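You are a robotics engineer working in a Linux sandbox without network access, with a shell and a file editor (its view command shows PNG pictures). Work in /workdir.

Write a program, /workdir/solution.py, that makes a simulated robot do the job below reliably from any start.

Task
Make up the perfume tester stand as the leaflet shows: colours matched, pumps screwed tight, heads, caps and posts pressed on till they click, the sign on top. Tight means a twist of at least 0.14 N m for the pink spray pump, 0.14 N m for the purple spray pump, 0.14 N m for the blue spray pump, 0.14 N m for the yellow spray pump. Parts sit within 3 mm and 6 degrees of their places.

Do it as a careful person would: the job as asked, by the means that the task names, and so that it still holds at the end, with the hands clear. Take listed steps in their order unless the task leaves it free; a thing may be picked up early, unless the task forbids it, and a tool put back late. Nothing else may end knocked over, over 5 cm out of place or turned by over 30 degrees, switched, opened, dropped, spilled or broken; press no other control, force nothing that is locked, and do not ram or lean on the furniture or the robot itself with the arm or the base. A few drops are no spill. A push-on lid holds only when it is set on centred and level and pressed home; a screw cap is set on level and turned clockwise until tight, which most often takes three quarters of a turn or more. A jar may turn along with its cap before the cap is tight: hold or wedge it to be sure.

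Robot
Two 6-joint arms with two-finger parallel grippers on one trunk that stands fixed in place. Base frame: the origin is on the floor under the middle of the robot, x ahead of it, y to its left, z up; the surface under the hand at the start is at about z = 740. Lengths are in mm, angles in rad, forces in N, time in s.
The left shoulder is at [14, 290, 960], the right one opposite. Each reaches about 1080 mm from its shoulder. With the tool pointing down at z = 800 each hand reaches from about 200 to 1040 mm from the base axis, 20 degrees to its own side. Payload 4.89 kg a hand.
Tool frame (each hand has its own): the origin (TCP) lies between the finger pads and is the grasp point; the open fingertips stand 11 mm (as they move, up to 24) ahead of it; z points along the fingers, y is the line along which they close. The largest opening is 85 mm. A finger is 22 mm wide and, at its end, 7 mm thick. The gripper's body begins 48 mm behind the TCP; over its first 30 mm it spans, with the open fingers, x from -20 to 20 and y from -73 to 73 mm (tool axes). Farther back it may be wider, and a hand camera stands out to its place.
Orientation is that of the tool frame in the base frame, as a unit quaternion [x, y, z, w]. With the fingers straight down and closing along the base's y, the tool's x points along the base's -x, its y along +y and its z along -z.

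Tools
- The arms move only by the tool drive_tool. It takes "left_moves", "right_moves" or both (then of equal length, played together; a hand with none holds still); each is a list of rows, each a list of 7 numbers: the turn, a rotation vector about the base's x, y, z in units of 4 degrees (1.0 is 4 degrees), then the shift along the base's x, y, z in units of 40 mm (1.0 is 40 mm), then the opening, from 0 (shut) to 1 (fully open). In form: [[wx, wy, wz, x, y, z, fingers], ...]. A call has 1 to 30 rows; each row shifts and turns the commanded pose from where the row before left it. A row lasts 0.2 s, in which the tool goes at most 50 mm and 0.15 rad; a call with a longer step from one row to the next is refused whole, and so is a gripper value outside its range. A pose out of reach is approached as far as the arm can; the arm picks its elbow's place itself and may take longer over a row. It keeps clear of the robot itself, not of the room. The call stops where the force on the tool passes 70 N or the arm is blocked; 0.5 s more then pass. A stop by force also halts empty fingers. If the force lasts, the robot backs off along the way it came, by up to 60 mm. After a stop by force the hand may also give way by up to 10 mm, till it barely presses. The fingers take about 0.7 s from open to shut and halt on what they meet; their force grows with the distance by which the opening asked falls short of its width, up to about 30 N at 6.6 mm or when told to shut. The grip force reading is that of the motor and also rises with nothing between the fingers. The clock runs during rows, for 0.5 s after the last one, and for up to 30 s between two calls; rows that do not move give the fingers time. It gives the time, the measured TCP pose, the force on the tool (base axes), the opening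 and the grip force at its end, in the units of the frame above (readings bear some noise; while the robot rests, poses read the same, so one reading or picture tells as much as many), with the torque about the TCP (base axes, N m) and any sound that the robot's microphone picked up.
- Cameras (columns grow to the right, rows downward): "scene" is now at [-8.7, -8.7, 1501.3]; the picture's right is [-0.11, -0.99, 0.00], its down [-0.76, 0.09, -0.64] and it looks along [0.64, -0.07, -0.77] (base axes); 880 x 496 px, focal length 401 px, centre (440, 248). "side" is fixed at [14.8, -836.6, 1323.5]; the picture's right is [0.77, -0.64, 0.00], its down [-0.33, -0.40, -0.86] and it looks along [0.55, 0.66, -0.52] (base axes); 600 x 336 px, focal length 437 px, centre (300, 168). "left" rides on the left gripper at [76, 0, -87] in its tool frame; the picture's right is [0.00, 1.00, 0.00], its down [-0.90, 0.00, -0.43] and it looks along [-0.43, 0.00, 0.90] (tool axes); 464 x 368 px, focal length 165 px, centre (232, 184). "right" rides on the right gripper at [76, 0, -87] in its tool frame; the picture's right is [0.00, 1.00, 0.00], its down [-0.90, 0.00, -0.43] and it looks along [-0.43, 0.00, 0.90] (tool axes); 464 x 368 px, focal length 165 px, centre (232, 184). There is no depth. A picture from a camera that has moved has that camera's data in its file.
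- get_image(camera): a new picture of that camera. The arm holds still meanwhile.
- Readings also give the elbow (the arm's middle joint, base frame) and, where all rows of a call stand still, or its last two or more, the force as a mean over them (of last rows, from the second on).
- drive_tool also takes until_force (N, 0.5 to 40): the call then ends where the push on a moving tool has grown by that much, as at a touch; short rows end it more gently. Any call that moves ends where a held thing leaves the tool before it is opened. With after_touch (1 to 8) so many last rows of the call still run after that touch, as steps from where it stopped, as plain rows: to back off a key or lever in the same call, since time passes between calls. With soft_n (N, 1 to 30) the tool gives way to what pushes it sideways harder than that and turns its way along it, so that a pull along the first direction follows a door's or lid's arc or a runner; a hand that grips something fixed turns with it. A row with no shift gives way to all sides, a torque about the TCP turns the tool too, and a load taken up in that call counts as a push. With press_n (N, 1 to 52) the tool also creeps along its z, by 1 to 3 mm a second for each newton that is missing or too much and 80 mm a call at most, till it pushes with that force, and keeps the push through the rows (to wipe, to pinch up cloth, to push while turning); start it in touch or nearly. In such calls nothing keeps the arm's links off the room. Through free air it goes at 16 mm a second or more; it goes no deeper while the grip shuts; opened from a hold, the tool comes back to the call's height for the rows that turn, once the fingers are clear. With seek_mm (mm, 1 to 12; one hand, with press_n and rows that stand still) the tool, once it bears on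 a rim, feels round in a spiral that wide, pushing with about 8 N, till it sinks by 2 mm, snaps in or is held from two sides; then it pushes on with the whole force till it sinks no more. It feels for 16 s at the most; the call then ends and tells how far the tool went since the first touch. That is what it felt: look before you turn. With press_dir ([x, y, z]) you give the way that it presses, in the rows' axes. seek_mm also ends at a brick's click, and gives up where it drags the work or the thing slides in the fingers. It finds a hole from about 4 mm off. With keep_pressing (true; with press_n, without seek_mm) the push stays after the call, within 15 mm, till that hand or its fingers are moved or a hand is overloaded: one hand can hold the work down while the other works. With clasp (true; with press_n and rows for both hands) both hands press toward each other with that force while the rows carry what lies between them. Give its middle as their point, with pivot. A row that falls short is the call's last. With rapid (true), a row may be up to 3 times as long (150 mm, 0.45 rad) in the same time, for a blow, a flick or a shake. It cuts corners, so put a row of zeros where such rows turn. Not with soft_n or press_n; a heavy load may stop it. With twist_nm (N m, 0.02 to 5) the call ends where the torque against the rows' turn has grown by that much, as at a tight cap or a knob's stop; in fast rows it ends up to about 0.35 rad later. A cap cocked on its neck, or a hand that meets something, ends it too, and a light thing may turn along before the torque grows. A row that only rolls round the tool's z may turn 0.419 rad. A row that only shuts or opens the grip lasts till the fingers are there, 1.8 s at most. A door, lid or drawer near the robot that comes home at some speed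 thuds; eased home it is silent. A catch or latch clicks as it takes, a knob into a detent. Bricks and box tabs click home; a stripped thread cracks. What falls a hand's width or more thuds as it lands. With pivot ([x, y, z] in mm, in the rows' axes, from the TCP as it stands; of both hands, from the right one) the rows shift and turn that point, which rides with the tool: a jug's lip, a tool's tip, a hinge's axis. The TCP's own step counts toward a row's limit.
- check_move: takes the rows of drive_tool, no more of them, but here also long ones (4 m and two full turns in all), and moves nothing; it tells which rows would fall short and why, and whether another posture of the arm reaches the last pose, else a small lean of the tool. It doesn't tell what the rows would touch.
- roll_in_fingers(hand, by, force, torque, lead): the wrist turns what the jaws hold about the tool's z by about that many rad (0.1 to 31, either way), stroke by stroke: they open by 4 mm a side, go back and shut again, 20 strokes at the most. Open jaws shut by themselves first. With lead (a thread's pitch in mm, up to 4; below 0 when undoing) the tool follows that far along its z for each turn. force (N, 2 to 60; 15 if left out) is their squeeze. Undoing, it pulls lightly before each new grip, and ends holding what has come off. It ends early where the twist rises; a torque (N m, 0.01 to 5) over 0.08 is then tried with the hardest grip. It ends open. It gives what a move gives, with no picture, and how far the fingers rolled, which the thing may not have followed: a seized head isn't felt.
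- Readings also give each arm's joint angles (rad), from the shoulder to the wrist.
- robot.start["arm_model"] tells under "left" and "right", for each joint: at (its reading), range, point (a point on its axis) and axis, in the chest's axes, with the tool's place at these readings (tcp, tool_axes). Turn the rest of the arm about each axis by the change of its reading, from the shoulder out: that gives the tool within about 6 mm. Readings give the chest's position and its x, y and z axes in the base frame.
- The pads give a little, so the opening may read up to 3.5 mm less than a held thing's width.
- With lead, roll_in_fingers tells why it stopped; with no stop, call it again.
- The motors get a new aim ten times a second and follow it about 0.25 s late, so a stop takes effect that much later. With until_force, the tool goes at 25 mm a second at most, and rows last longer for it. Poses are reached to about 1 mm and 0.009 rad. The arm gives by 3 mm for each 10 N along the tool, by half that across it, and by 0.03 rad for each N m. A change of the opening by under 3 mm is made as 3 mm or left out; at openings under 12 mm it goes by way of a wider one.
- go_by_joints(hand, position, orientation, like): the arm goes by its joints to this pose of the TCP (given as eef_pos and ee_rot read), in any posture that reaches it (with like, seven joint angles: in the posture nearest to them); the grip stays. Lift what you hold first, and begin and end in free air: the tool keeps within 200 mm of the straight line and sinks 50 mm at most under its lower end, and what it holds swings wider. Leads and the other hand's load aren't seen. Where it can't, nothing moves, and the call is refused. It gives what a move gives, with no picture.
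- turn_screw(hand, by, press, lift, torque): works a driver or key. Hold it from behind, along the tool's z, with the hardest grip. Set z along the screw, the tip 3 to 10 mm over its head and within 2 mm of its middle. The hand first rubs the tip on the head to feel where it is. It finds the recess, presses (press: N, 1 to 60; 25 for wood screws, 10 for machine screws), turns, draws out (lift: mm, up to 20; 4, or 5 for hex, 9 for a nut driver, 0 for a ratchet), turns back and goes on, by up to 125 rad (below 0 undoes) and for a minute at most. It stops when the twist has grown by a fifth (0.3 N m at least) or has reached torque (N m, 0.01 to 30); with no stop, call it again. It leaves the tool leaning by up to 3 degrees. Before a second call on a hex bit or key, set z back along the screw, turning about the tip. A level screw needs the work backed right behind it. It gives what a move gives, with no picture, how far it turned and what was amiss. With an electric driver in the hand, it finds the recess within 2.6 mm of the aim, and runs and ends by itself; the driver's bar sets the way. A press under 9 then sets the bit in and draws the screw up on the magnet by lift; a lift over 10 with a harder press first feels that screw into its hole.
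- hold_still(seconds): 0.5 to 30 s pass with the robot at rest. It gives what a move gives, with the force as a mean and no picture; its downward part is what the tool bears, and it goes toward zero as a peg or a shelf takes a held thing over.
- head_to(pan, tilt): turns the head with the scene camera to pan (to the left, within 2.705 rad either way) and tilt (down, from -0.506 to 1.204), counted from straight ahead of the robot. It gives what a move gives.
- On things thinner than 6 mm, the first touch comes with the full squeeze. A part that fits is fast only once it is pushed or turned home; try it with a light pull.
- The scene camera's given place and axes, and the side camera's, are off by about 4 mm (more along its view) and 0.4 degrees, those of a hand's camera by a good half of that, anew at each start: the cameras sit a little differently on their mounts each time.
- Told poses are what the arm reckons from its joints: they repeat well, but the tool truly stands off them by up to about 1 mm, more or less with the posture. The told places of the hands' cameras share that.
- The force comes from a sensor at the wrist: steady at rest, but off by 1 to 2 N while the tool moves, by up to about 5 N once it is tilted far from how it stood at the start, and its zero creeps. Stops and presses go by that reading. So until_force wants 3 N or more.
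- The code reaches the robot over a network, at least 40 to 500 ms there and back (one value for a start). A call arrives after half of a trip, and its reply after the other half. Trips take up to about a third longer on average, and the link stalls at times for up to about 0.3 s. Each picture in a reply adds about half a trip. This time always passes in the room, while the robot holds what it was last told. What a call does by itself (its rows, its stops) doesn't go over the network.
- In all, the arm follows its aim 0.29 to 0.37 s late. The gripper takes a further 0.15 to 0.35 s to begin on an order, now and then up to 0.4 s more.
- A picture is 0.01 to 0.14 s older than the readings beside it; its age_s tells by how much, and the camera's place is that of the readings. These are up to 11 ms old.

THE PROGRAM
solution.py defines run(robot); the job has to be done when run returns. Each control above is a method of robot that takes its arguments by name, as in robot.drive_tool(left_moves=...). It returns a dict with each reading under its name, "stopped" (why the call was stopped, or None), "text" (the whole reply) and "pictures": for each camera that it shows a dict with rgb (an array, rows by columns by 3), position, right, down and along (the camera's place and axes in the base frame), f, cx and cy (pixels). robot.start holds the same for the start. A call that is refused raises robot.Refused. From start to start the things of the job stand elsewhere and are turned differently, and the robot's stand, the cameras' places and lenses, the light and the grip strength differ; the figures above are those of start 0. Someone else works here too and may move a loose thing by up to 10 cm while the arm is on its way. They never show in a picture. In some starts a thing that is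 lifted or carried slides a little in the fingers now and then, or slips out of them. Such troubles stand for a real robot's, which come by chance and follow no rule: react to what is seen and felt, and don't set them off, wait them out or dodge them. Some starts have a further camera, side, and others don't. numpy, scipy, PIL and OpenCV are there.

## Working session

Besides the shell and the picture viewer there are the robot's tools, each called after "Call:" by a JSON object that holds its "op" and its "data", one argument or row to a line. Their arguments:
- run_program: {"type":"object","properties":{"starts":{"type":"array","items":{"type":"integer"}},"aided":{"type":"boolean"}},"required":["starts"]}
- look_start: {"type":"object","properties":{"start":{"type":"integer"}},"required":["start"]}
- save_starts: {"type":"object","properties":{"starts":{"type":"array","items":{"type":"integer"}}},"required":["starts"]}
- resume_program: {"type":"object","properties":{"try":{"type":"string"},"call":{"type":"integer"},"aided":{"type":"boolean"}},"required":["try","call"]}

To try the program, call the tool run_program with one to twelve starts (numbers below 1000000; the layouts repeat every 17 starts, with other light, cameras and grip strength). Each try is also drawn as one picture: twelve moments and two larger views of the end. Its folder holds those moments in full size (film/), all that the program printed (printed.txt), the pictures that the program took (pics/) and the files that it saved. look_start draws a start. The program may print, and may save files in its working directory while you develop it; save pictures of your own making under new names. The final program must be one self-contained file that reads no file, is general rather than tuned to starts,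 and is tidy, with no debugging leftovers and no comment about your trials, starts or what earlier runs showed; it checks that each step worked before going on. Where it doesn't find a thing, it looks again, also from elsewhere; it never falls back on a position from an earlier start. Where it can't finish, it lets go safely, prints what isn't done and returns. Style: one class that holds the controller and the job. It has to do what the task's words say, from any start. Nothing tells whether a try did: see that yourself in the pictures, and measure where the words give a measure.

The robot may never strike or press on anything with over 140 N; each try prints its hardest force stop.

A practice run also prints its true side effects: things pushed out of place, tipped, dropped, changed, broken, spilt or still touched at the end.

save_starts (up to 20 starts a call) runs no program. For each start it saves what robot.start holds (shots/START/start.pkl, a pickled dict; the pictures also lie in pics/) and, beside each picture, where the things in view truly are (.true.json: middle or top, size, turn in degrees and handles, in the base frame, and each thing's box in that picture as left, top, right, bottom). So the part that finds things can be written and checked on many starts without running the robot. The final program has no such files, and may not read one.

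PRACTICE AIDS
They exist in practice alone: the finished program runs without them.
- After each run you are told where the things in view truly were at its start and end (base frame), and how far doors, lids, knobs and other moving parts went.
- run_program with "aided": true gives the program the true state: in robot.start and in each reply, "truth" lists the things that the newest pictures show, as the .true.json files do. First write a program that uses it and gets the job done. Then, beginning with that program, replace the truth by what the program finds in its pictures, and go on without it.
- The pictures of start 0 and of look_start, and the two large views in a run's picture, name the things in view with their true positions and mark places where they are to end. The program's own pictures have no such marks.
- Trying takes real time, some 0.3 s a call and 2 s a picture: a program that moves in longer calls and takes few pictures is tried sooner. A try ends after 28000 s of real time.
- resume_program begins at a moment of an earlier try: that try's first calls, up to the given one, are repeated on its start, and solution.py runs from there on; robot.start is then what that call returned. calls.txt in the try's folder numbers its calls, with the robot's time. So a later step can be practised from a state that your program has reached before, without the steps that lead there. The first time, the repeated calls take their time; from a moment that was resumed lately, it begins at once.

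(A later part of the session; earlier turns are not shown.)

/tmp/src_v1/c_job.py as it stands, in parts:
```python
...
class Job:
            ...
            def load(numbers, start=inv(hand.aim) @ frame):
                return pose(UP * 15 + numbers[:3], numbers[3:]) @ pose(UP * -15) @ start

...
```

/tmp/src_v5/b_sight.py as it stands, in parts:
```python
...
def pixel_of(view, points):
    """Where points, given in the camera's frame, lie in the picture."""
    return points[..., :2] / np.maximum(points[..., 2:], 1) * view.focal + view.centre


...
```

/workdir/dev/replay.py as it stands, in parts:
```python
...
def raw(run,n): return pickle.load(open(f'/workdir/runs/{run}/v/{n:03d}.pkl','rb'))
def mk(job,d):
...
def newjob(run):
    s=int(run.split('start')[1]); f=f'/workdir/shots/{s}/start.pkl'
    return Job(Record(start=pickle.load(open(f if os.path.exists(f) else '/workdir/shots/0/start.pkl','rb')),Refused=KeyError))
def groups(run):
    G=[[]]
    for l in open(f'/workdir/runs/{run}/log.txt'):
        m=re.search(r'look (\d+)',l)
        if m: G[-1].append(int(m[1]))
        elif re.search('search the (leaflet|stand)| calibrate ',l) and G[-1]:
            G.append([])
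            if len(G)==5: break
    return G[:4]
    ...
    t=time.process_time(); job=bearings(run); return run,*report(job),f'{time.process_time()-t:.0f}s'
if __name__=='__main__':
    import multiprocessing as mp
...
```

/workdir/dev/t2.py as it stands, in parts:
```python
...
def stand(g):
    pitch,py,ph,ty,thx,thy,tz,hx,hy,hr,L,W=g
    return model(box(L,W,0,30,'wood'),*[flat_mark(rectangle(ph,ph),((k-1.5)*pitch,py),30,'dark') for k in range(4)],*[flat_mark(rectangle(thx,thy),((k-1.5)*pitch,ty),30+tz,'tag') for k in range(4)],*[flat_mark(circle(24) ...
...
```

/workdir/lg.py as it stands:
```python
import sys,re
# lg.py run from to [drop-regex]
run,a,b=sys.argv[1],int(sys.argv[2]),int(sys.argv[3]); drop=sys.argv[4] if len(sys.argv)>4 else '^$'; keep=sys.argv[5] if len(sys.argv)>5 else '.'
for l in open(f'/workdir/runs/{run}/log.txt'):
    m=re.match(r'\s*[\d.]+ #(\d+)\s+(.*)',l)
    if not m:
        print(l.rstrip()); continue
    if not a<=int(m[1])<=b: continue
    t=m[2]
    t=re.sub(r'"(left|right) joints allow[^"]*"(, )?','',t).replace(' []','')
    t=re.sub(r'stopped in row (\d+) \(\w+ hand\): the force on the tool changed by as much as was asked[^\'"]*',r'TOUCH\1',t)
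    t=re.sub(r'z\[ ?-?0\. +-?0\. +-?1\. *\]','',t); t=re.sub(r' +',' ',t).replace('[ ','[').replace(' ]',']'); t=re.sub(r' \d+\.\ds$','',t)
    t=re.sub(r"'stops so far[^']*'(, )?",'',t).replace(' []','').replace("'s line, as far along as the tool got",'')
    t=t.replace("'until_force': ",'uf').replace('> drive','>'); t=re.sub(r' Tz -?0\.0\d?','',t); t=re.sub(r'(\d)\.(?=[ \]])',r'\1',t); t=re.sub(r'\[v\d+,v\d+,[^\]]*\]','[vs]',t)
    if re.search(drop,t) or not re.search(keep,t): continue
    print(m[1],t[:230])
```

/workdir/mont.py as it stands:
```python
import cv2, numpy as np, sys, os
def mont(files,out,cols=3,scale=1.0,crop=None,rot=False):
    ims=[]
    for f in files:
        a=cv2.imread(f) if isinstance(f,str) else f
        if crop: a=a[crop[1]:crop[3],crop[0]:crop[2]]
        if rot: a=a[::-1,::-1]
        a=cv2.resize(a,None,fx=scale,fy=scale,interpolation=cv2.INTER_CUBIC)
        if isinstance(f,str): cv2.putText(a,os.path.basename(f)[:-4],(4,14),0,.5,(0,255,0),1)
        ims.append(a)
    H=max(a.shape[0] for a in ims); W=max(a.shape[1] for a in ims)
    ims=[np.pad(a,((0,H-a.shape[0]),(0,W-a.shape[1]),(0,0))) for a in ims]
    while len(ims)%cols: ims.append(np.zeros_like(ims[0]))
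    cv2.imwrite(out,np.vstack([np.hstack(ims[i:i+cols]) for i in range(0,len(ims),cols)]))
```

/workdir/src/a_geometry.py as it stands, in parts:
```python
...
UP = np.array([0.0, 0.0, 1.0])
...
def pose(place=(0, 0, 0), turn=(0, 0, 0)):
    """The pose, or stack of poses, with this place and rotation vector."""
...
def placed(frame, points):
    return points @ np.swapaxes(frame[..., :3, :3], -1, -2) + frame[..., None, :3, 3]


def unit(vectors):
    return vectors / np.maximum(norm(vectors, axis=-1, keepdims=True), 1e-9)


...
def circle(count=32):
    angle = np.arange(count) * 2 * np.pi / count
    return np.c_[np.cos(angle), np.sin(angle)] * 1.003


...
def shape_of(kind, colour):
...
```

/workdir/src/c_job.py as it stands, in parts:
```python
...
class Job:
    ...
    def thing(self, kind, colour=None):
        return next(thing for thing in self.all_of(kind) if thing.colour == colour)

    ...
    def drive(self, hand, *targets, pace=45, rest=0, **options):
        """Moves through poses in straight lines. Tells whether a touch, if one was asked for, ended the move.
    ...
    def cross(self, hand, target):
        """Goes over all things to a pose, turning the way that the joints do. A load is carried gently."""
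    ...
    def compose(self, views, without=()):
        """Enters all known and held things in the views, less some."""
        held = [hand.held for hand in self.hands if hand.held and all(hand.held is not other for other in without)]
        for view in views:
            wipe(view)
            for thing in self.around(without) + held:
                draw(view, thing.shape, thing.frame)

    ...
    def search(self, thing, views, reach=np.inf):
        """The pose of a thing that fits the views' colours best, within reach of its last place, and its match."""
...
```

```bash
cd /workdir; for d in runs/021_*; do echo == $d; cat $d/drops.txt | cut -c1-150; done
```

```text
== runs/021_start170
pink head pace 26 at 6 [ 532. -316.  822.] low 74 inland 81 up 1.00 -> [ 487. -320.  748.] moved 46 z [-0. -0.  1.] 
pink head to the wall [20. 28.  0.]
purple head pace 26 at 3 [ 514. -267.  825.] low 77 inland 64 up 1.00 NOT FOUND it isn't found
yellow head pace 26 at 28 [ 627. -104.  840.] low 92 inland 184 up 1.00 -> [821. -34. 748.] moved 207 z [-0.99  0.15 -0.  ] 
blue head pace 26 at 24 [ 646. -106.  847.] low 99 inland 202 up 1.00 -> [643. -85. 748.] moved 21 z [0.28 0.96 0.  ] 
blue head to the wall [-33.  -9.   0.]
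pink cap pace 26 at 17 [ 609. -224.  910.] low 154 inland 161 up 1.00 -> [ 757. -198.  756.] moved 150 z [-0.  0.  1.] 
pink cap to the wall [-111.  -28.    0.]
blue cap pace 26 at 4 [ 612. -523.  791.] low 35 inland 81 up 1.00 -> [ 611. -521.  756.] moved 2 z [-0. -0.  1.] 
yellow cap pace 15 at 14 [ 757. -110.  781.] low 25 inland 313 up 1.00 -> [ 764. -112.  756.] moved 8 z [-0. -0.  1.] 
the post pace 15 at 36 [514.  49. 874.] low 55 inland 60 up 1.00 NOT FOUND it isn't found
the post pace 15 at 29 [ 655. -108.  862.] low 43 inland 211 up 1.00 -> [ 661. -189.  747.] moved 82 z [-0.03  1.    0.  ] 
the post to the wall [-17.  -3.   0.]
purple cap pace 26 at 5 [ 645. -298.  844.] low 88 inland 194 up 1.00 -> [ 637. -296.  754.] moved 9 z [-0.97 -0.24 -0.  ] 
== runs/021_start173
pink head pace 26 at 12 [ 683. -288.  813.] low 64 inland 170 up 1.00 -> [ 653. -241.  748.] moved 55 z [ 0.15 -0.99  0.  ] 
purple head pace 26 at 9 [ 610. -426.  773.] low 25 inland 67 up 1.00 -> [ 608. -443.  748.] moved 16 z [ 0.37 -0.93 -0.  ] 
blue head pace 15 at 24 [ 740. -204.  822.] low 74 inland 243 up 1.00 -> [ 893. -226.  748.] moved 155 z [-0.9   0.44 -0.  ] 
yellow head pace 26 at 13 [ 637. -189.  911.] low 163 inland 139 up 1.00 -> [ 838. -192.  748.] moved 201 z [ 0. -0.  1.] 
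yellow head to the wall [-103.    0.    0.]
pink cap pace 15 at 19 [627.  20. 910.] low 154 inland 108 up 1.00 NOT FOUND it isn't found
blue cap pace 15 at 7 [ 635. -352.  781.] low 25 inland 108 up 1.00 -> [ 638. -352.  756.] moved 3 z [-0.  0.  1.] 
blue cap to the wall [ -1. 110.   0.]
yellow cap pace 26 at 10 [ 603. -237.  905.] low 149 inland 104 up 1.00 -> [ 605. -253.  754.] moved 15 z [ 0.25  0.97 -0.  ] 
purple cap pace 15 at 40 [ 705. -124.  883.] low 126 inland 200 up 1.00 -> [756. -88. 756.] moved 62 z [ 0. -0. -1.] 
purple cap to the wall [-18.  -0.   0.]
== runs/021_start176
pink head pace 26 at 10 [ 585. -252.  773.] low 25 inland 97 up 1.00 -> [ 608. -258.  748.] moved 24 z [ 1.   -0.01 -0.  ] 
purple head pace 15 at 27 [ 707. -147.  887.] low 139 inland 218 up 1.00 -> [ 710. -148.  778.] moved 2 z [ 0. -0.  1.] 
blue head pace 15 at 17 [ 649. -472.  773.] low 25 inland 161 up 1.00 -> [ 636. -462.  748.] moved 17 z [-0.63  0.78 -0.  ] 
yellow head pace 26 at 11 [ 744. -283.  887.] low 139 inland 257 up 1.00 -> [ 741. -281.  778.] moved 4 z [0. 0. 1.] 
pink cap pace 15 at 20 [753. -80. 851.] low 95 inland 257 up 1.00 -> [832. -44. 754.] moved 86 z [-0.66 -0.75  0.  ] 
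pink cap to the wall [-59. -12.   0.]
purple cap pace 15 at 34 [ 856. -197.  781.] low 25 inland 264 up 1.00 -> [ 874. -208.  754.] moved 21 z [ 0.19 -0.98  0.  ] 
blue cap pace 15 at 6 [ 567. -176.  783.] low 26 inland 80 up 1.00 -> [ 582. -171.  754.] moved 16 z [ 0.99 -0.13 -0.  ] 
blue cap to the wall [37.  8.  0.]
yellow cap pace 26 at 1 [ 592. -506.  786.] low 30 inland 104 up 1.00 -> [ 595. -498.  754.] moved 9 z [-0.71 -0.7  -0.  ] 
== runs/021_start179
purple head pace 26 at 16 [ 528. -229.  803.] low 55 inland 189 up 1.00 -> [ 536. -229.  748.] moved 8 z [-0.17 -0.99  0.  ] 
blue head pace 15 at 10 [ 486. -513.  773.] low 25 inland 89 up 1.00 -> [ 473. -531.  748.] moved 22 z [-0.32  0.95 -0.  ] 
yellow head pace 15 at 23 [ 426. -198.  911.] low 163 inland 86 up 1.00 -> [ 396. -104.  748.] moved 99 z [-0. -0.  1.] 
pink head pace 15 at 48 [489. -24. 900.] low 151 inland 132 up 1.00 -> [546. -40. 778.] moved 58 z [-0.91  0.41 -0.  ] 
pink cap pace 26 at 21 [ 585. -108.  811.] low 55 inland 242 up 1.00 -> [578. -98. 756.] moved 12 z [-0. -0.  1.] 
purple cap pace 15 at 21 [ 569. -142.  813.] low 57 inland 228 up 1.00 -> [ 667. -206.  756.] moved 117 z [-0. -0.  1.] 
blue cap pace 15 at 14 [ 474. -355.  782.] low 25 inland 139 up 1.00 -> [ 486. -339.  754.] moved 20 z [-0.88 -0.47  0.  ] 
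blue cap to the wall [ 9. 47.  0.]
yellow cap pace 15 at 38 [ 519. -226.  885.] low 128 inland 180 up 1.00 -> [ 515. -226.  786.] moved 4 z [-0.  0.  1.] 
```

```bash
cd /workdir; python lg.py 021_start176 0 99999 '^$' 'advance .*(head|cap)|!! (insert|fetch|set_down)|shove' | cut -c1-150 | awk '!/plan_shove/' | head -60
```

```text
272 advance pink head plan(pink head right cost=2.8 w=15.8 lean=-0 at=[599.96 -397.62 767.35]y2.4)
284 !! insert RuntimeError('let go on purpose')
285 advance pink head None
302 advance purple head plan(purple head right cost=2.8 w=15.8 lean=-0 at=[835.14 -320.74 767.35]y-17.7)
314 !! insert RuntimeError('let go on purpose')
315 advance purple head None
333 advance blue head plan(blue head right cost=4.0 w=15.8 lean=-0 at=[708.88 -583.46 767.35]y22.1)
345 !! insert RuntimeError('let go on purpose')
346 advance blue head None
363 advance yellow head plan(yellow head right cost=7.7 w=15.8 lean=-15 at=[897.13 -322.17 769.43]z[0.26 0.01 -0.97]y1.7)
375 !! insert RuntimeError('let go on purpose')
376 advance yellow head None
393 advance yellow head plan(yellow head right cost=13.8 w=15.8 lean=15 at=[744.79 -280.43 799.31]z[-0.26 -0.01 -0.97]y1.1)
420 advance purple head plan(purple head right cost=15.5 w=15.8 lean=15 at=[715.91 -147.77 799.2]z[-0.26 0 -0.97]y-1.0)
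464 advance blue head plan(blue head right cost=17.9 w=15.8 lean=-75 at=[627.97 -452.32 767.96]z[0.16 -0.2 -0.97]y128.7)
491 advance pink head plan(pink head right RELAY cost=12.3 w=15.8 lean=-90 at=[613.92 -257.86 765.67]y-0.4)
509 advance pink head plan(pink head right cost=18.7 w=15.8 lean=-75 at=[542.84 -354.58 767.96]z[-0.26 0.01 -0.97]y-1.3)
537 advance pink cap plan(pink cap right cost=1.5 w=27.4 lean=-0 at=[853.28 -219.72 775.35]y23.8)
549 !! insert RuntimeError('let go on purpose')
550 advance pink cap None
564 shove pink cap
564 !! shove RuntimeError('there is no way to take it')
565 advance purple cap plan(purple cap right cost=2.2 w=27.4 lean=-0 at=[830.3 -565.53 775.35]y-12.8)
579 !! insert RuntimeError('let go on purpose')
580 advance purple cap None
592 advance blue cap plan(blue cap right cost=1.5 w=27.4 lean=-0 at=[500.68 -161.81 775.35]y-86.5)
606 !! insert RuntimeError('let go on purpose')
607 advance blue cap None
625 shove blue cap
630 advance blue cap None
647 advance yellow cap plan(yellow cap right cost=1.5 w=27.4 lean=-0 at=[586.2 -514.12 775.35]y50.1)
659 !! insert RuntimeError('let go on purpose')
660 advance yellow cap None
678 advance yellow cap plan(yellow cap right cost=8.7 w=27.4 lean=-45 at=[581.23 -511.81 766.27]z[0.5 0.5 -0.71]y-135.4)
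697 !! insert RuntimeError("it doesn't go in")
698 advance yellow cap None
704 !! insert RuntimeError("it doesn't go in")
705 advance yellow cap None
712 advance yellow cap plan(yellow cap right cost=6.8 w=27.4 lean=-0 at=[524.54 -292.88 775.35]y-99.4)
730 !! insert RuntimeError("it doesn't go in")
731 advance yellow cap None
737 !! insert RuntimeError("it doesn't go in")
738 advance yellow cap None
746 advance purple cap plan(purple cap right cost=10.0 w=27.4 lean=-45 at=[877.5 -227.2 766.27]z[-0.14 0.69 -0.71]y-78.8)
776 advance yellow cap plan(yellow cap right cost=10.4 w=27.4 lean=-0 at=[589.63 -360.11 775.35]y81.5)
793 !! insert RuntimeError("it doesn't go in")
794 advance yellow cap None
800 !! insert RuntimeError("it doesn't go in")
801 advance yellow cap None
808 advance pink cap plan(pink cap left cost=11.9 w=27.4 lean=-60 at=[820.58 -56.57 769.13]z[0.33 0.38 -0.87]y-131.3)
836 advance yellow cap plan(yellow cap right cost=14.4 w=27.4 lean=-0 at=[578.05 -371.29 775.35]y72.1)
854 !! insert RuntimeError("it doesn't go in")
855 advance yellow cap None
861 !! insert RuntimeError("it doesn't go in")
862 advance yellow cap None
869 advance yellow cap plan(yellow cap right cost=16.5 w=27.4 lean=-0 at=[535.34 -290.01 775.35]y-73.8)
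886 !! insert RuntimeError("it doesn't go in")
887 advance yellow cap None
893 !! insert RuntimeError("it doesn't go in")
894 advance blue cap None
```

```bash
cd /workdir; export OMP_NUM_THREADS=1; python lg.py 021_start176 660 712 '^>' . | cut -c1-200 | head -50; cat dev/crop.py; python - <<'E'
import pickle
d=pickle.load(open('/workdir/runs/021_start176/v/150.pkl','rb')) if 0 else None
E
```

```text
660 advance yellow cap None
660 locate yellow cap
662 look 188
664 look 189
666 look 190
668 look 191
668 spot_fallen yellow cap [vs]
668 best_fit yellow cap [vs] sup 0.45 col -0.30 d[-0.74 0.42 3] r[0 0 0.01]
668 search yellow cap [vs] inf -> [[594.25 -499.01 772]y-49.9,0.42]
672 look 192
674 look 193
676 look 194
678 look 195
678 best_fit yellow cap [vs] sup 0.92 col 0.54 d[12.55 12.45 -18.46] r[-97.06 4.43 -65.94]
678 examine yellow cap -> True d[12.55 12.45 -18.46] r[-97.06 4.43 -65.94] [606.79 -486.57 753.54]z[-0.71 -0.7 -0]y-135.4
678 DROP yellow cap pace 26 at 1 [592 -506 786] low 30 inland 104 up 1.00 -> [595 -498 754] moved 9 z [-0.71 -0.7 -0] 
678 advance yellow cap plan(yellow cap right cost=8.7 w=27.4 lean=-45 at=[581.23 -511.81 766.27]z[0.5 0.5 -0.71]y-135.4)
678 fetch plan(yellow cap right cost=8.7 w=27.4 lean=-45 at=[581.23 -511.81 766.27]z[0.5 0.5 -0.71]y-135.4)
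681 look 196
681 best_fit yellow cap [v196] sup 0.97 col 0.65 d[0.13 -0.23 0] r[0 -0 -1.17]
681 sight yellow cap right -> True
684 look 197
684 best_fit yellow cap [v197] sup 0.96 col 0.73 d[-0.01 0.34 0] r[0 -0 0.01]
684 sight yellow cap right -> True
689 look 198
689 best_fit yellow cap [v198] sup 0.95 col 0.81 d[-0.1 0.11 -0.06] r[-0 0 -0]
690 insert right [705.05 -272.09 838.7]y56.8
693 look 199
693 best_fit yellow cap [v199] sup 0.84 col 0.66 d[0 -0.02 -0.25] r[-0.02 -0 -0]
693 best_fit the stand [v199] sup 0.92 col 0.60 d[-0.9 -0.03 -0] r[0 -0 -0.07]
693 below yellow pump sup 0.75
693 sight_seat yellow cap [0.38 0.68 0]
695 look 200
695 best_fit yellow cap [v200] sup 0.88 col 0.69 d[-0.01 0.02 -0.04] r[-0.01 0.01 -0]
695 best_fit the stand [v200] sup 0.88 col 0.63 d[0.05 0.26 0] r[0 -0 -0.06]
695 below yellow pump sup 0.75
695 sight_seat yellow cap [0.14 0.35 0]
697 lower right [704.07 -271.48 838.7]y56.7 -> 25.73
697 !! insert RuntimeError("it doesn't go in")
697 !! advance RuntimeError("it doesn't go in")
697 recover 
698 advance yellow cap None
698 insert right [703.94 -271.86 838.7]y-3.3
700 look 201
700 best_fit yellow cap [v201] sup 0.76 col 0.00 d[0 -0.18 0.02] r[-0.01 0.01 -0]
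700 best_fit the stand [v201] sup 0.88 col 0.64 d[-0.07 -0.28 -0] r[-0 -0 0.07]
700 below yellow pump sup 0.75
700 sight_seat yellow cap [0.16 0.48 0]
702 look 202
702 best_fit yellow cap [v202] sup 0.85 col 0.00 d[0.01 -0.15 -0.01] r[-0.03 0 -0]
import sys; sys.path[:0]=['/workdir/dev']
from chk import *
# crop.py run x,y,z zoom size cols n n n ...
run=sys.argv[1]; p=np.array([[float(a) for a in sys.argv[2].split(',')]]); zoom,size,cols=map(int,sys.argv[3:6]); ims=[]
for n in sys.argv[6:]:
    d=raw(run,int(n)); rgb=cv2.imdecode(d['png'],1); q=placed(inv(d['frame']),p)[0]; c=q[:2]/q[2]*d['focal']+d['centre']
    M=np.array([[zoom,0,size/2-zoom*c[0]],[0,zoom,size/2-zoom*c[1]]]); im=cv2.warpAffine(rgb[...,::-1].copy(),M,(size,size),flags=cv2.INTER_CUBIC)
    cv2.putText(im,n,(3,14),0,.5,(0,255,255),1); ims.append(im)
mont(ims,'/workdir/view/a.png',cols)
```

```bash
cd /workdir; export OMP_NUM_THREADS=1; python dev/crop.py 021_start176 595,-498,754 6 330 4 188 189 190 191 192 193 194 195; python - <<'E'
import sys; sys.path[:0]=['/workdir/dev']
from replay import *
d=raw('021_start176',195)
for t in d['truth'] or []:
    if 'cap' in t['name']: print(t)
E
```

```text
{'name': 'pink dust cap', 'centre': [831.0, -44.0, 753.0], 'size': [28.0, 28.0, 32.0], 'yaw': 143.0, 'tilt': 88, 'foot_top_z': [735.0, 772.0]}
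{'name': 'purple dust cap', 'centre': [874.0, -208.0, 753.0], 'size': [28.0, 28.0, 32.0], 'yaw': 13.0, 'tilt': 90, 'foot_top_z': [736.0, 770.0]}
{'name': 'blue dust cap', 'centre': [607.0, -163.0, 753.0], 'size': [28.0, 28.0, 32.0], 'yaw': -91.0, 'tilt': 90, 'foot_top_z': [736.0, 770.0]}
```

View /workdir/view/a.png

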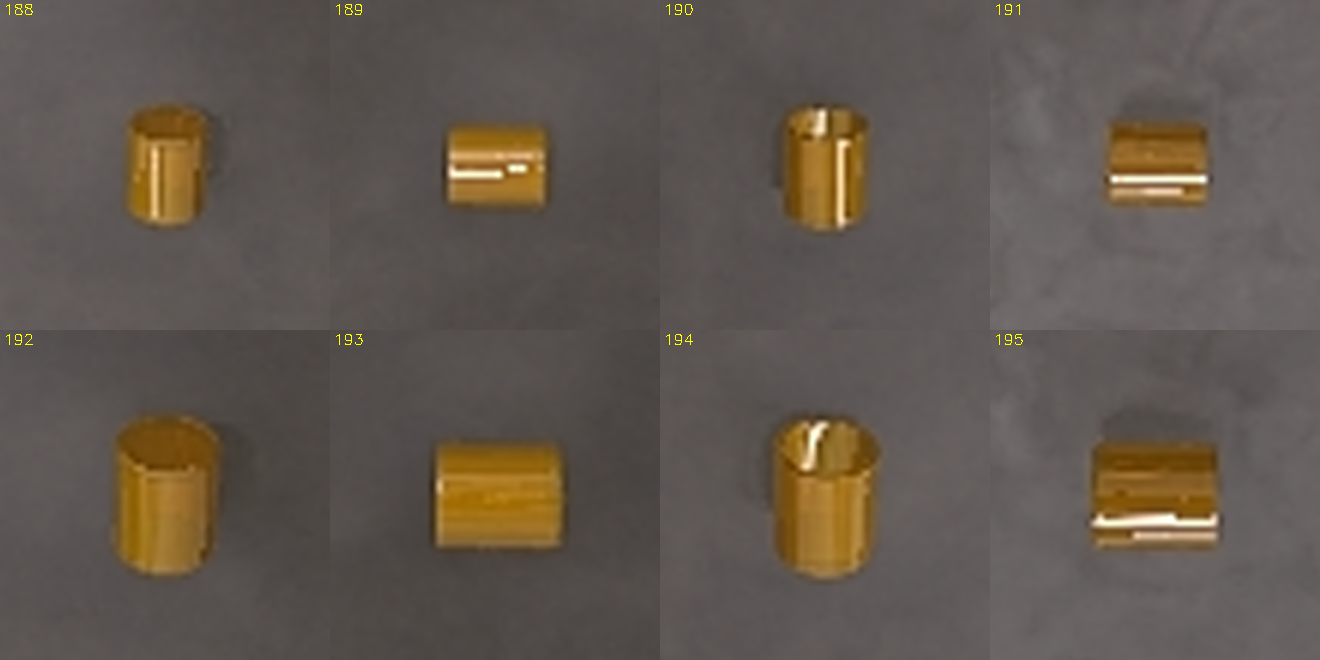

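```bash
cd /workdir; export OMP_NUM_THREADS=1 OPENBLAS_NUM_THREADS=1; cat > dev/ends.py <<'E'
import sys; sys.path[:0]=['/workdir/dev']
from replay import *
from mont import mont
def cases(run):
    L=open(f'/workdir/runs/{run}/log.txt').read().split('\n'); out=[]; looks=[]
    for l in L:
        k=re.search(r'look (\d+)',l)
        if k: looks.append(int(k[1]))
        if re.search(' (search|best_fit) ',l) and looks: last,looks=looks,[]
        k=re.search(r'#(\d+).*examine (\w+) (head|cap) -> True .*\] \[([^\]]*)\]z\[([^\]]*)\]',l)
        if k:
            p,z=np.array(k[4].split(),float),unit(np.array(k[5].split(),float)); ax=np.cross(UP,z); ang=np.arccos(z[2])
            F=pose(p,(unit(ax) if norm(ax)>1e-3 else np.array([1.,0,0]))*ang); out.append((run,int(k[1]),k[2],k[3],last[-4:],F))
    return out
def views(c):
    run=c[0]; job=newjob(run); V=[]
    for n in c[4]:
        d=raw(run,n); h=next(h for h in job.hands if h.name==d['hand']); h.twist=inv(d['told'])@d['frame']; V.append(mk(job,d))
    for t,(k,c_,F,kn,m) in zip(job.things,d['things']): t.frame,t.known,t.mounted=F,kn,m
    part=job.thing(c[3],c[2]); job.compose(V,[part]); part.frame=c[5]
    return job,part,V
if __name__=='__main__':
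    C=sum((cases(r) for r in sys.argv[2:]),[]); C=[c for c in C if c[3]==sys.argv[1]]; ims=[]
    for i,c in enumerate(C):
        job,part,V=views(c); H=part.shape.corners[:,2].max(); R=part.shape.corners[:,0].max(); row=[]
        for z,sg in ((0,-1),(H,1)):
            ctr=placed(part.frame,np.array([[0,0,z]]))[0]; f=[unit(v.frame[:3,3]-ctr)@part.frame[:3,2]*sg for v in V]; v=V[np.argmax(f)]
            q=pixel_of(v,placed(inv(v.frame),ctr[None]))[0]; zoom=36/(R*v.focal/norm(v.frame[:3,3]-ctr))
            im=cv2.warpAffine(v.rgb[...,::-1].copy(),np.array([[zoom,0,55-zoom*q[0]],[0,zoom,55-zoom*q[1]]]),(110,110),flags=cv2.INTER_CUBIC)*np.uint8(max(f)>.1); row.append(im)
        im=np.hstack(row+[np.full((110,8,3),255,np.uint8)]); cv2.putText(im,f'{i} {c[0][9:]}#{c[1]}',(2,12),0,.42,(0,255,0),1); ims.append(im)
    mont(ims,f'/workdir/view/{sys.argv[1]}.png',6)
E
R="020_start127 020_start130 020_start167 021_start170 021_start173 021_start176 021_start179"; python dev/ends.py cap $R & python dev/ends.py head $R; wait
```

```text
(no output)
```

View /workdir/view/cap.png

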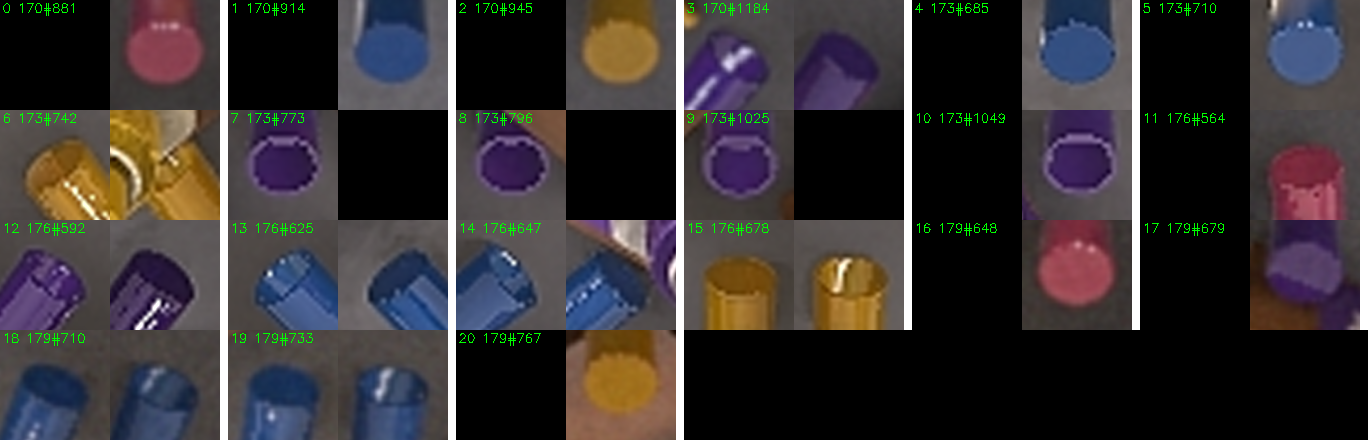

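View /workdir/view/head.png

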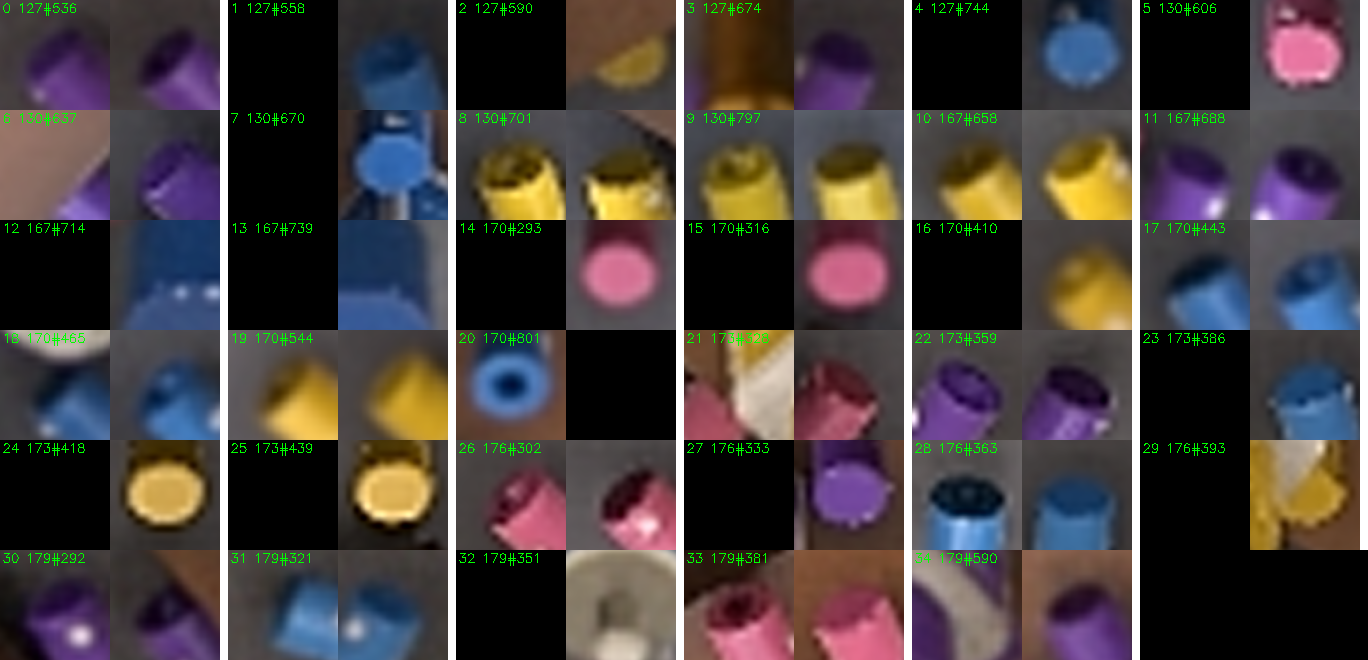

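```bash
cd /workdir; python lg.py 021_start170 465 830 '^$' 'advance|!! (insert|fetch|press)|lower|push|inspect|examine' | cut -c1-130 | sed 's/right \[[^]]*\]y[-0-9.]* //' | head -70; echo;  python lg.py 021_start179 381 640 '^$' 'advance|!! (insert|fetch|press)|lower|push|inspect|examine' | cut -c1-130 | sed 's/right \[[^]]*\]y[-0-9.]* //' | head -50
```

```text
465 examine blue head -> True d[0.57 -1.75 -0] r[0 0 -5.15] [630.24 -103.2 747.67]z[0.09 1 0]y85.0
465 advance pink head plan(pink head right cost=8.3 w=15.8 lean=-0 at=[490.64 -294.83 767.35]y34.5)
483 lower -> 5.18
488 push right 6.18 30 -> True
491 inspect pink head True h 0.49
491 advance yellow head plan(yellow head right cost=19.0 w=15.8 lean=-75 at=[816.54 -32.91 767.96]z[0.26 -0.04 -0.97]y171.3)
510 lower -> 6.41
517 push right 7.41 30 -> False
521 inspect yellow head True h 1.56
524 !! press RuntimeError("it isn't on its seat")
524 !! advance RuntimeError("it isn't on its seat")
526 advance yellow head None
544 examine yellow head -> True d[14.94 -0.7 0.72] r[6.2 0.22 170.86] [639.77 42.19 748.39]z[-1 0.03 0.07]y178.0
544 advance yellow head plan(yellow head left cost=18.1 w=15.8 lean=-75 at=[621.23 42.81 767.17]z[0.19 -0.01 -0.98]y178.0)
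564 lower left [535.87 -20.57 848.01]y-15.6 -> 4.73
568 push left 5.73 30 -> True
571 inspect yellow head True h 0.92
571 advance blue head plan(blue head right cost=27.7 w=15.8 lean=-60 at=[631.79 -85.67 768.46]z[-0.04 -0.5 -0.87]y85.0)
590 lower -> 6.73
597 push right 7.73 30 -> False
601 inspect blue head True h 10.89
613 push right 8 50 -> False
614 !! advance RuntimeError("it isn't fast yet")
616 advance blue head plan(blue head right cost=10.7 w=15.8 lean=-0 at=[554.25 -88.56 881.52]y-15.7)
634 lower -> 6.39
641 push right 7.39 30 -> False
645 inspect blue head True h 8.83
657 push right 8 50 -> False
658 !! advance RuntimeError("it isn't fast yet")
660 advance blue head plan(blue head right cost=10.5 w=15.8 lean=-0 at=[554.07 -88.96 881.82]y104.3)
678 lower -> 6.31
685 push right 7.31 30 -> False
689 inspect blue head True h 6.53
701 push right 8 50 -> False
702 !! advance RuntimeError("it isn't fast yet")
704 advance blue head plan(blue head right cost=12.6 w=15.8 lean=-0 at=[554.25 -88.98 881.62]y14.2)
722 lower -> 6.54
729 push right 7.54 30 -> False
733 inspect blue head True h 8.14
745 push right 8 50 -> False
746 !! advance RuntimeError("it isn't fast yet")
748 advance blue head plan(blue head right cost=12.7 w=15.8 lean=-0 at=[554.49 -88.64 881.62]y44.3)
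766 lower -> 6.33
773 push right 7.33 30 -> False
777 inspect blue head False h 5.50
780 !! press RuntimeError("it isn't on its seat")
780 !! advance RuntimeError("it isn't on its seat")
782 advance blue head None
801 examine blue head -> True d[-8.62 -2.6 8.43] r[55.82 -73.07 35.42] [500.75 -110.55 786.1]y-120.0
801 advance blue head plan(blue head right RELAY cost=43.3 w=15.8 lean=120 at=[485.16 -110.56 793.77]z[0.87 0 -0.5]y0.0)
820 advance blue head plan(blue head right cost=29.8 w=15.8 lean=-75 at=[772.73 -91.46 767.96]z[-0.06 -0.25 -0.97]y76.2)

381 examine pink head -> True d[13.59 -5.6 0] r[-0 0 175.62] [552.92 -43.05 777.67]z[-0.91 0.41 -0]y155.6
381 advance yellow head plan(yellow head right cost=16.4 w=15.8 lean=-15 at=[388.84 -103.42 769.43]z[0.26 -0.02 -0.97]y-3.8)
401 lower -> 5.55
405 push right 6.55 30 -> True
408 inspect yellow head True h 0.68
408 advance blue head plan(blue head right cost=20.2 w=15.8 lean=-45 at=[468.83 -518.82 766.76]z[0.22 -0.67 -0.71]y108.5)
427 lower -> 5.56
433 push right 6.56 30 -> True
436 inspect blue head True h 0.43
436 advance pink head plan(pink head right RELAY cost=21.3 w=15.8 lean=90 at=[540.05 -37.22 798.67]y-24.4)
454 advance pink head plan(pink head left cost=20.3 w=15.8 lean=-75 at=[499.18 198.17 767.96]z[0.08 0.25 -0.97]y-107.4)
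473 lower left [470.71 -10.79 848]y-25.7 -> 6.50
479 push left 7.50 30 -> True
481 !! insert RuntimeError("the arm doesn't get there")
481 !! advance RuntimeError("the arm doesn't get there")
483 advance pink head None
486 inspect pink head True h -1.48
498 push left 8 50 -> False
499 advance purple head plan(purple head right RELAY cost=22.5 w=16.1 lean=90 at=[541.51 -229.71 766.99]z[-0.26 0.04 -0.97]y-9.7)
519 advance purple head plan(purple head left cost=22.3 w=15.8 lean=-75 at=[717.37 159.46 767.96]z[-0.01 -0.26 -0.97]y87.9)
541 lower left [457.54 -80.27 848]y-40.6 -> 7.13
549 push left 8.13 30 -> False
553 inspect purple head True h 5.08
565 push left 8 50 -> False
566 !! advance RuntimeError("it isn't fast yet")
568 advance purple head plan(purple head right cost=9.6 w=15.8 lean=-0 at=[456.45 -79.51 882.02]y4.3)
571 !! fetch RuntimeError('it has moved')
571 !! advance RuntimeError('it has moved')
572 advance purple head None
590 examine purple head -> True d[-11.02 4.23 1.61] r[-3.2 0.41 -176.55] [486.71 -86.85 779.29]z[0.93 -0.38 -0.04]y-22.1
590 advance purple head plan(purple head right cost=34.0 w=15.8 lean=-75 at=[499.39 -91.78 799.11]z[-0.27 0.1 -0.96]y-22.1)
609 lower -> 5.53
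613 push right 6.53 30 -> True
616 inspect purple head True h 0.48
616 advance pink cap plan(pink cap right cost=1.5 w=27.4 lean=-0 at=[477.65 -375.84 775.35]y-107.6)
629 !! insert RuntimeError('let go on purpose')
629 !! advance RuntimeError('let go on purpose')
630 advance pink cap None
```

```bash
cd /workdir; export OMP_NUM_THREADS=1 OPENBLAS_NUM_THREADS=1; cat > dev/hollow.py <<'E'
import sys; sys.path[:0]=['/workdir/dev']
from replay import *
from mont import mont
BORE={'head':3.3,'cap':11.2}
def metric(d,kind,F):
    sh=shape_of(kind,None); H=sh.corners[:,2].max(); R=sh.corners[:,0].max(); b=BORE[kind]
    rgb=cv2.imdecode(d['png'],1); v=Record(focal=d['focal'],centre=d['centre'])
    radii=np.r_[np.linspace(.2,.65,4)*b,np.linspace(b+1,R,4)]
    P=np.dstack([radii[:,None,None]*circle(),np.full((8,32),H)])
    px=pixel_of(v,placed(inv(d['frame'])@F,P)).astype('f4')
    s=cv2.remap(rgb.astype('f4'),px,None,cv2.INTER_LINEAR).sum(2)
    q=px.mean((0,1)); zoom=30/(R*d['focal']/norm(d['frame'][:3,3]-placed(F,P[0])[0]))
    im=cv2.warpAffine(rgb[...,::-1].copy(),np.array([[zoom,0,45-zoom*q[0]],[0,zoom,45-zoom*q[1]]]),(90,90),flags=cv2.INTER_CUBIC)
    return np.median(s[:4])/np.median(s[4:].max(0)),np.std(s[:4])/np.mean(s[:4]),im
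def one(run):
    out=[]; L=open(f'/workdir/runs/{run}/log.txt').read()
    for m in re.finditer(r'look (\d+)\n.*best_fit (\w+) (head|cap) .*\n.*best_fit the stand.*\n(?:.*\n){1,2}.*> drive.*\n.*look (\d+)\n.*best_fit \w+ (?:head|cap) .*\n.*best_fit the stand',L):
        d=raw(run,int(m[4]))
        if not d['held']: continue
        F=d['tool']@d['load']; out.append((m[3],*metric(d,m[3],F),run[:3]+run[9:],m[4],round(np.degrees(np.arccos(-d['tool'][2,2])))))
    return out
if __name__=='__main__':
    import multiprocessing as mp
    with mp.Pool(2) as p: R=sum(p.map(one,[os.path.basename(r) for a in sys.argv[1:] for r in glob.glob(f'/workdir/runs/{a}_*') if os.path.exists(r+'/log.txt')]),[])
    ims=[]
    for k in BORE:
        A=sorted([r for r in R if r[0]==k],key=lambda r:r[1]); print(k,len(A),np.round([r[1] for r in A[:48]],2).tolist(),np.percentile([r[1] for r in A],[50,100]))
        for r in A[:48]:
            im=r[3]; cv2.putText(im,f'{r[1]:.2f} {r[6]}',(2,11),0,.38,(0,255,0),1); cv2.putText(im,f'{r[4]}',(2,87),0,.35,(0,255,0),1); ims.append(im)
    mont(ims,'/workdir/view/a.png',16)
E
python dev/hollow.py 014 015 016 017 020 021
```

```text
head 75 [0.10999999940395355, 0.17000000178813934, 0.25999999046325684, 0.33000001311302185, 0.3400000035762787, 0.5799999833106995, 0.6000000238418579, 0.6700000166893005, 0.6700000166893005, 0.6899999976158142, 0.7799999713897705, 0.8600000143051147, 0.8600000143051147, 0.8799999952316284, 0.8799999952316284, 0.8799999952316284, 0.8999999761581421, 0.9200000166893005, 0.9200000166893005, 0.9200000166893005, 0.9200000166893005, 0.9300000071525574, 0.9399999976158142, 0.9599999785423279, 0.9599999785423279, 0.9700000286102295, 0.9700000286102295, 0.9700000286102295, 0.9800000190734863, 0.9800000190734863, 0.9800000190734863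, 0.9800000190734863, 0.9800000190734863, 0.9800000190734863, 0.9900000095367432, 0.9900000095367432, 0.9900000095367432, 1.0, 1.0, 1.0, 1.0, 1.0, 1.0, 1.0, 1.0, 1.0, 1.0, 1.0] [1.   1.36]
cap 91 [0.49000000953674316, 0.550000011920929, 0.5799999833106995, 0.5899999737739563, 0.6000000238418579, 0.6100000143051147, 0.6200000047683716, 0.6200000047683716, 0.6200000047683716, 0.6200000047683716, 0.6299999952316284, 0.6399999856948853, 0.6399999856948853, 0.6499999761581421, 0.6499999761581421, 0.6499999761581421, 0.6700000166893005, 0.6700000166893005, 0.6800000071525574, 0.6800000071525574, 0.6800000071525574, 0.6899999976158142, 0.6899999976158142, 0.6899999976158142, 0.75, 0.7699999809265137, 0.7699999809265137, 0.7799999713897705, 0.7900000214576721, 0.800000011920929, 0.8100000023841858, 0.8600000143051147, 0.8999999761581421, 0.9100000262260437, 0.9100000262260437, 0.9100000262260437, 0.9200000166893005, 0.9200000166893005, 0.9200000166893005, 0.9300000071525574, 0.9300000071525574, 0.9300000071525574, 0.949999988079071, 0.9599999785423279, 0.9599999785423279, 0.9700000286102295, 0.9700000286102295, 0.9800000190734863] [0.97 3.05]
```

View /workdir/view/a.png

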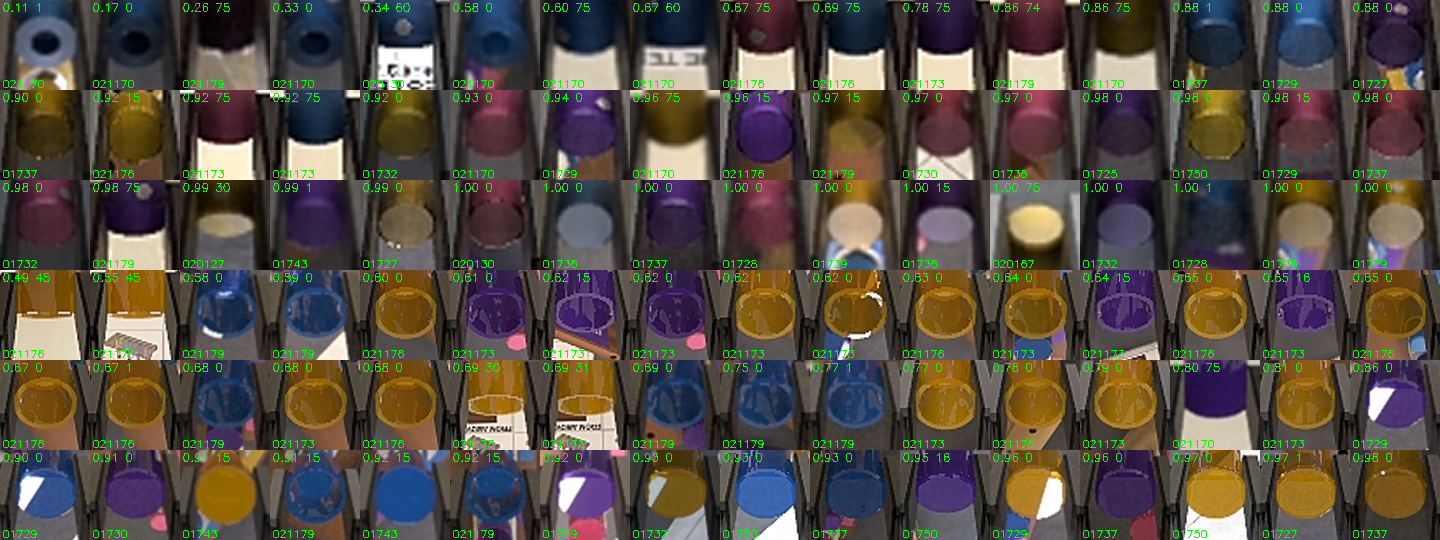

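```bash
cd /workdir; cat > /tmp/c.py <<'E'
import re,glob,collections
C=collections.defaultdict(list)
for f in sorted(glob.glob('/workdir/runs/01[3-7]_*/log.txt')+glob.glob('/workdir/runs/02*/log.txt')):
    L=open(f).read().split('\n'); kind=None; F=0; row=[]
    for l in L:
        m=re.search(r'advance \w+ (\w+) (?:.*lean=(-?\d+))?',l)
        if m: kind=m[1]; lean=m[2]
        if ' lower ' in l: Fs=[]; h=l.split('->')[1].split()[0]
        m=re.search(r'> drive.* F \[([^\]]*)\]',l)
        if m and 'Fs' in dir(): Fs.append(float(m[1].split()[2]))
        m=re.search(r' push \w+ [\d.]+ (3\d) -> (\w+)',l)
        if m: C[f.split('/')[3][:3]+f.split('/')[3][9:]].append(f"{kind[0]}{'' if lean in ('-0','0') else '/'+str(lean)}:{max(Fs):.0f}{'' if m[2]=='True' else 'X'}")
for k,v in C.items(): print(k,*v)
E
python /tmp/c.py; python lg.py 021_start179 541 553 | cut -c1-120;  python lg.py 021_start179 473 483 | cut -c1-220
```

```text
541 > l 11 {uf4} [442.1, -66.4, 874.6] F [1.1, -0.7, 4.9] w 15.1 38.2 ["TOUCH9"]
541 lower left [457.54 -80.27 848]y-40.6 -> 7.13
542 > l 3 [442.0, -66.2, 874.4] F [1.5, -0.9, 12.2] w 15.1 39.0
543 > l 3 [441.9, -66.1, 874.3] F [1.8, -0.8, 19.1] w 15.1 38.6
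544 > l 3 [441.9, -66.2, 873.8] F [-0.1, -0.2, 24.9] w 15.1 38.4
545 > l 3 [441.7, -66.3, 872.2] F [1.8, -0.8, 27.6] w 15.1 38.4
546 > l 3 [441.9, -66.1, 869.1] F [1.5, -0.3, 28.7] w 15.1 38.7
547 > l 3 [441.7, -65.9, 866.8] F [1.7, -0.3, 29.8] w 15.1 38.5
548 > l 3 [441.8, -66.3, 863.7] F [1.9, -0.5, 28.0] w 15.1 39.1
549 > l 1 [442.1, -66.5, 864.5] F [1.2, -0.9, 7.2] w 15.1 38.5
549 push left 8.13 30 -> False
549 release left
550 > l 2 [442.1, -66.5, 863.5] F [1.1, -0.5, 3.4] w 23.9 0.0
551 > l 5 [409.0, -38.5, 875.3] F [1.0, -1.0, 3.7] w 23.9 0.0
551 press purple head
551 from_above purple head 16.10 0
552 > l 19 [456.6, -79.3, 937.6] F [0.1, -0.5, 0.4] w 0.0 30.1
553 look 148
553 best_fit the stand [v148] sup 0.93 col 0.61 d[-0.7 0.43 0] r[-0 -0 -0.12]
553 below purple pump sup 0.71
553 sight_seat purple head [-0.19 -0.08 0]
553 best_fit purple head [v148] sup 0.83 col 0.00 d[-0.02 -0.61 5.08] r[-0 0 -0]
553 inspect purple head True h 5.08
473 > l 11 {uf4} [452.6, -0.8, 874.6] F [0.6, -0.7, 5.0] w 15.1 38.7 ["TOUCH9"]
473 lower left [470.71 -10.79 848]y-25.7 -> 6.50
474 > l 3 [452.6, -0.7, 874.2] F [0.7, -1.0, 10.4] Tz 0.1 w 15.1 38.6
475 > l 3 [451.6, -1.1, 872.9] F [0.0, -2.0, 16.3] w 15.1 39.6
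476 > l 3 [451.5, -1.2, 871.6] F [-1.2, -0.4, 21.5] w 15.1 38.7
477 > l 3 [451.3, -1.3, 870.9] F [-0.9, 0.0, 25.8] w 15.1 38.9
478 > l 3 [451.3, -1.3, 868.2] F [-0.5, -0.1, 25.9] w 15.1 38.4 ['heard: snap']
479 > l 1 [452.2, -1.7, 868.8] F [0.4, -1.3, 6.4] w 15.1 38.2
479 push left 7.50 30 -> True
479 release left
480 > l 2 [452.2, -1.7, 868.8] F [0.7, -1.2, 4.3] Tz 0.1 w 23.9 0.1
481 > l 5 [438.9, 5.0, 872.6] F [1.6, -1.0, 3.9] w 23.9 0.1 ["left hand out of reach, approached as far as the arm can: row 2 (row 2: the arm would meet the robot's body; short by 7.0 mm and 0.0 rad)",]
481 !! release RuntimeError("the arm doesn't get there")
481 !! insert RuntimeError("the arm doesn't get there")
481 !! advance RuntimeError("the arm doesn't get there")
481 recover 
481 release left
482 > l 4 [438.9, 5.0, 872.4] F [1.1, -0.8, 4.0] w 23.9 0.0 ["left hand out of reach, approached as far as the arm can: row 1 (row 1: the arm would meet the robot's body; short by 15.0 mm and 0.0 rad)",]
482 !! release RuntimeError("the arm doesn't get there")
482 !! recover RuntimeError("the arm doesn't get there")
482 recover 
482 release left
483 > l 5 [438.9, 5.0, 872.4] F [1.3, -1.1, 4.1] w 23.9 0.0 ["left hand out of reach, approached as far as the arm can: row 1 (row 1: the arm would meet the robot's body; short by 11.0 mm and 0.0 rad)",]
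483 !! release RuntimeError("the arm doesn't get there")
483 !! recover RuntimeError("the arm doesn't get there")
483 advance pink head None
483 press pink head
483 from_above pink head 16.10 0Traceback (most recent call last):
  File "/tmp/c.py", line 8, in <module>
    if ' lower ' in l: Fs=[]; h=l.split('->')[1].split()[0]
                                ~~~~~~~~~~~~~^^^
IndexError: list index out of range
```

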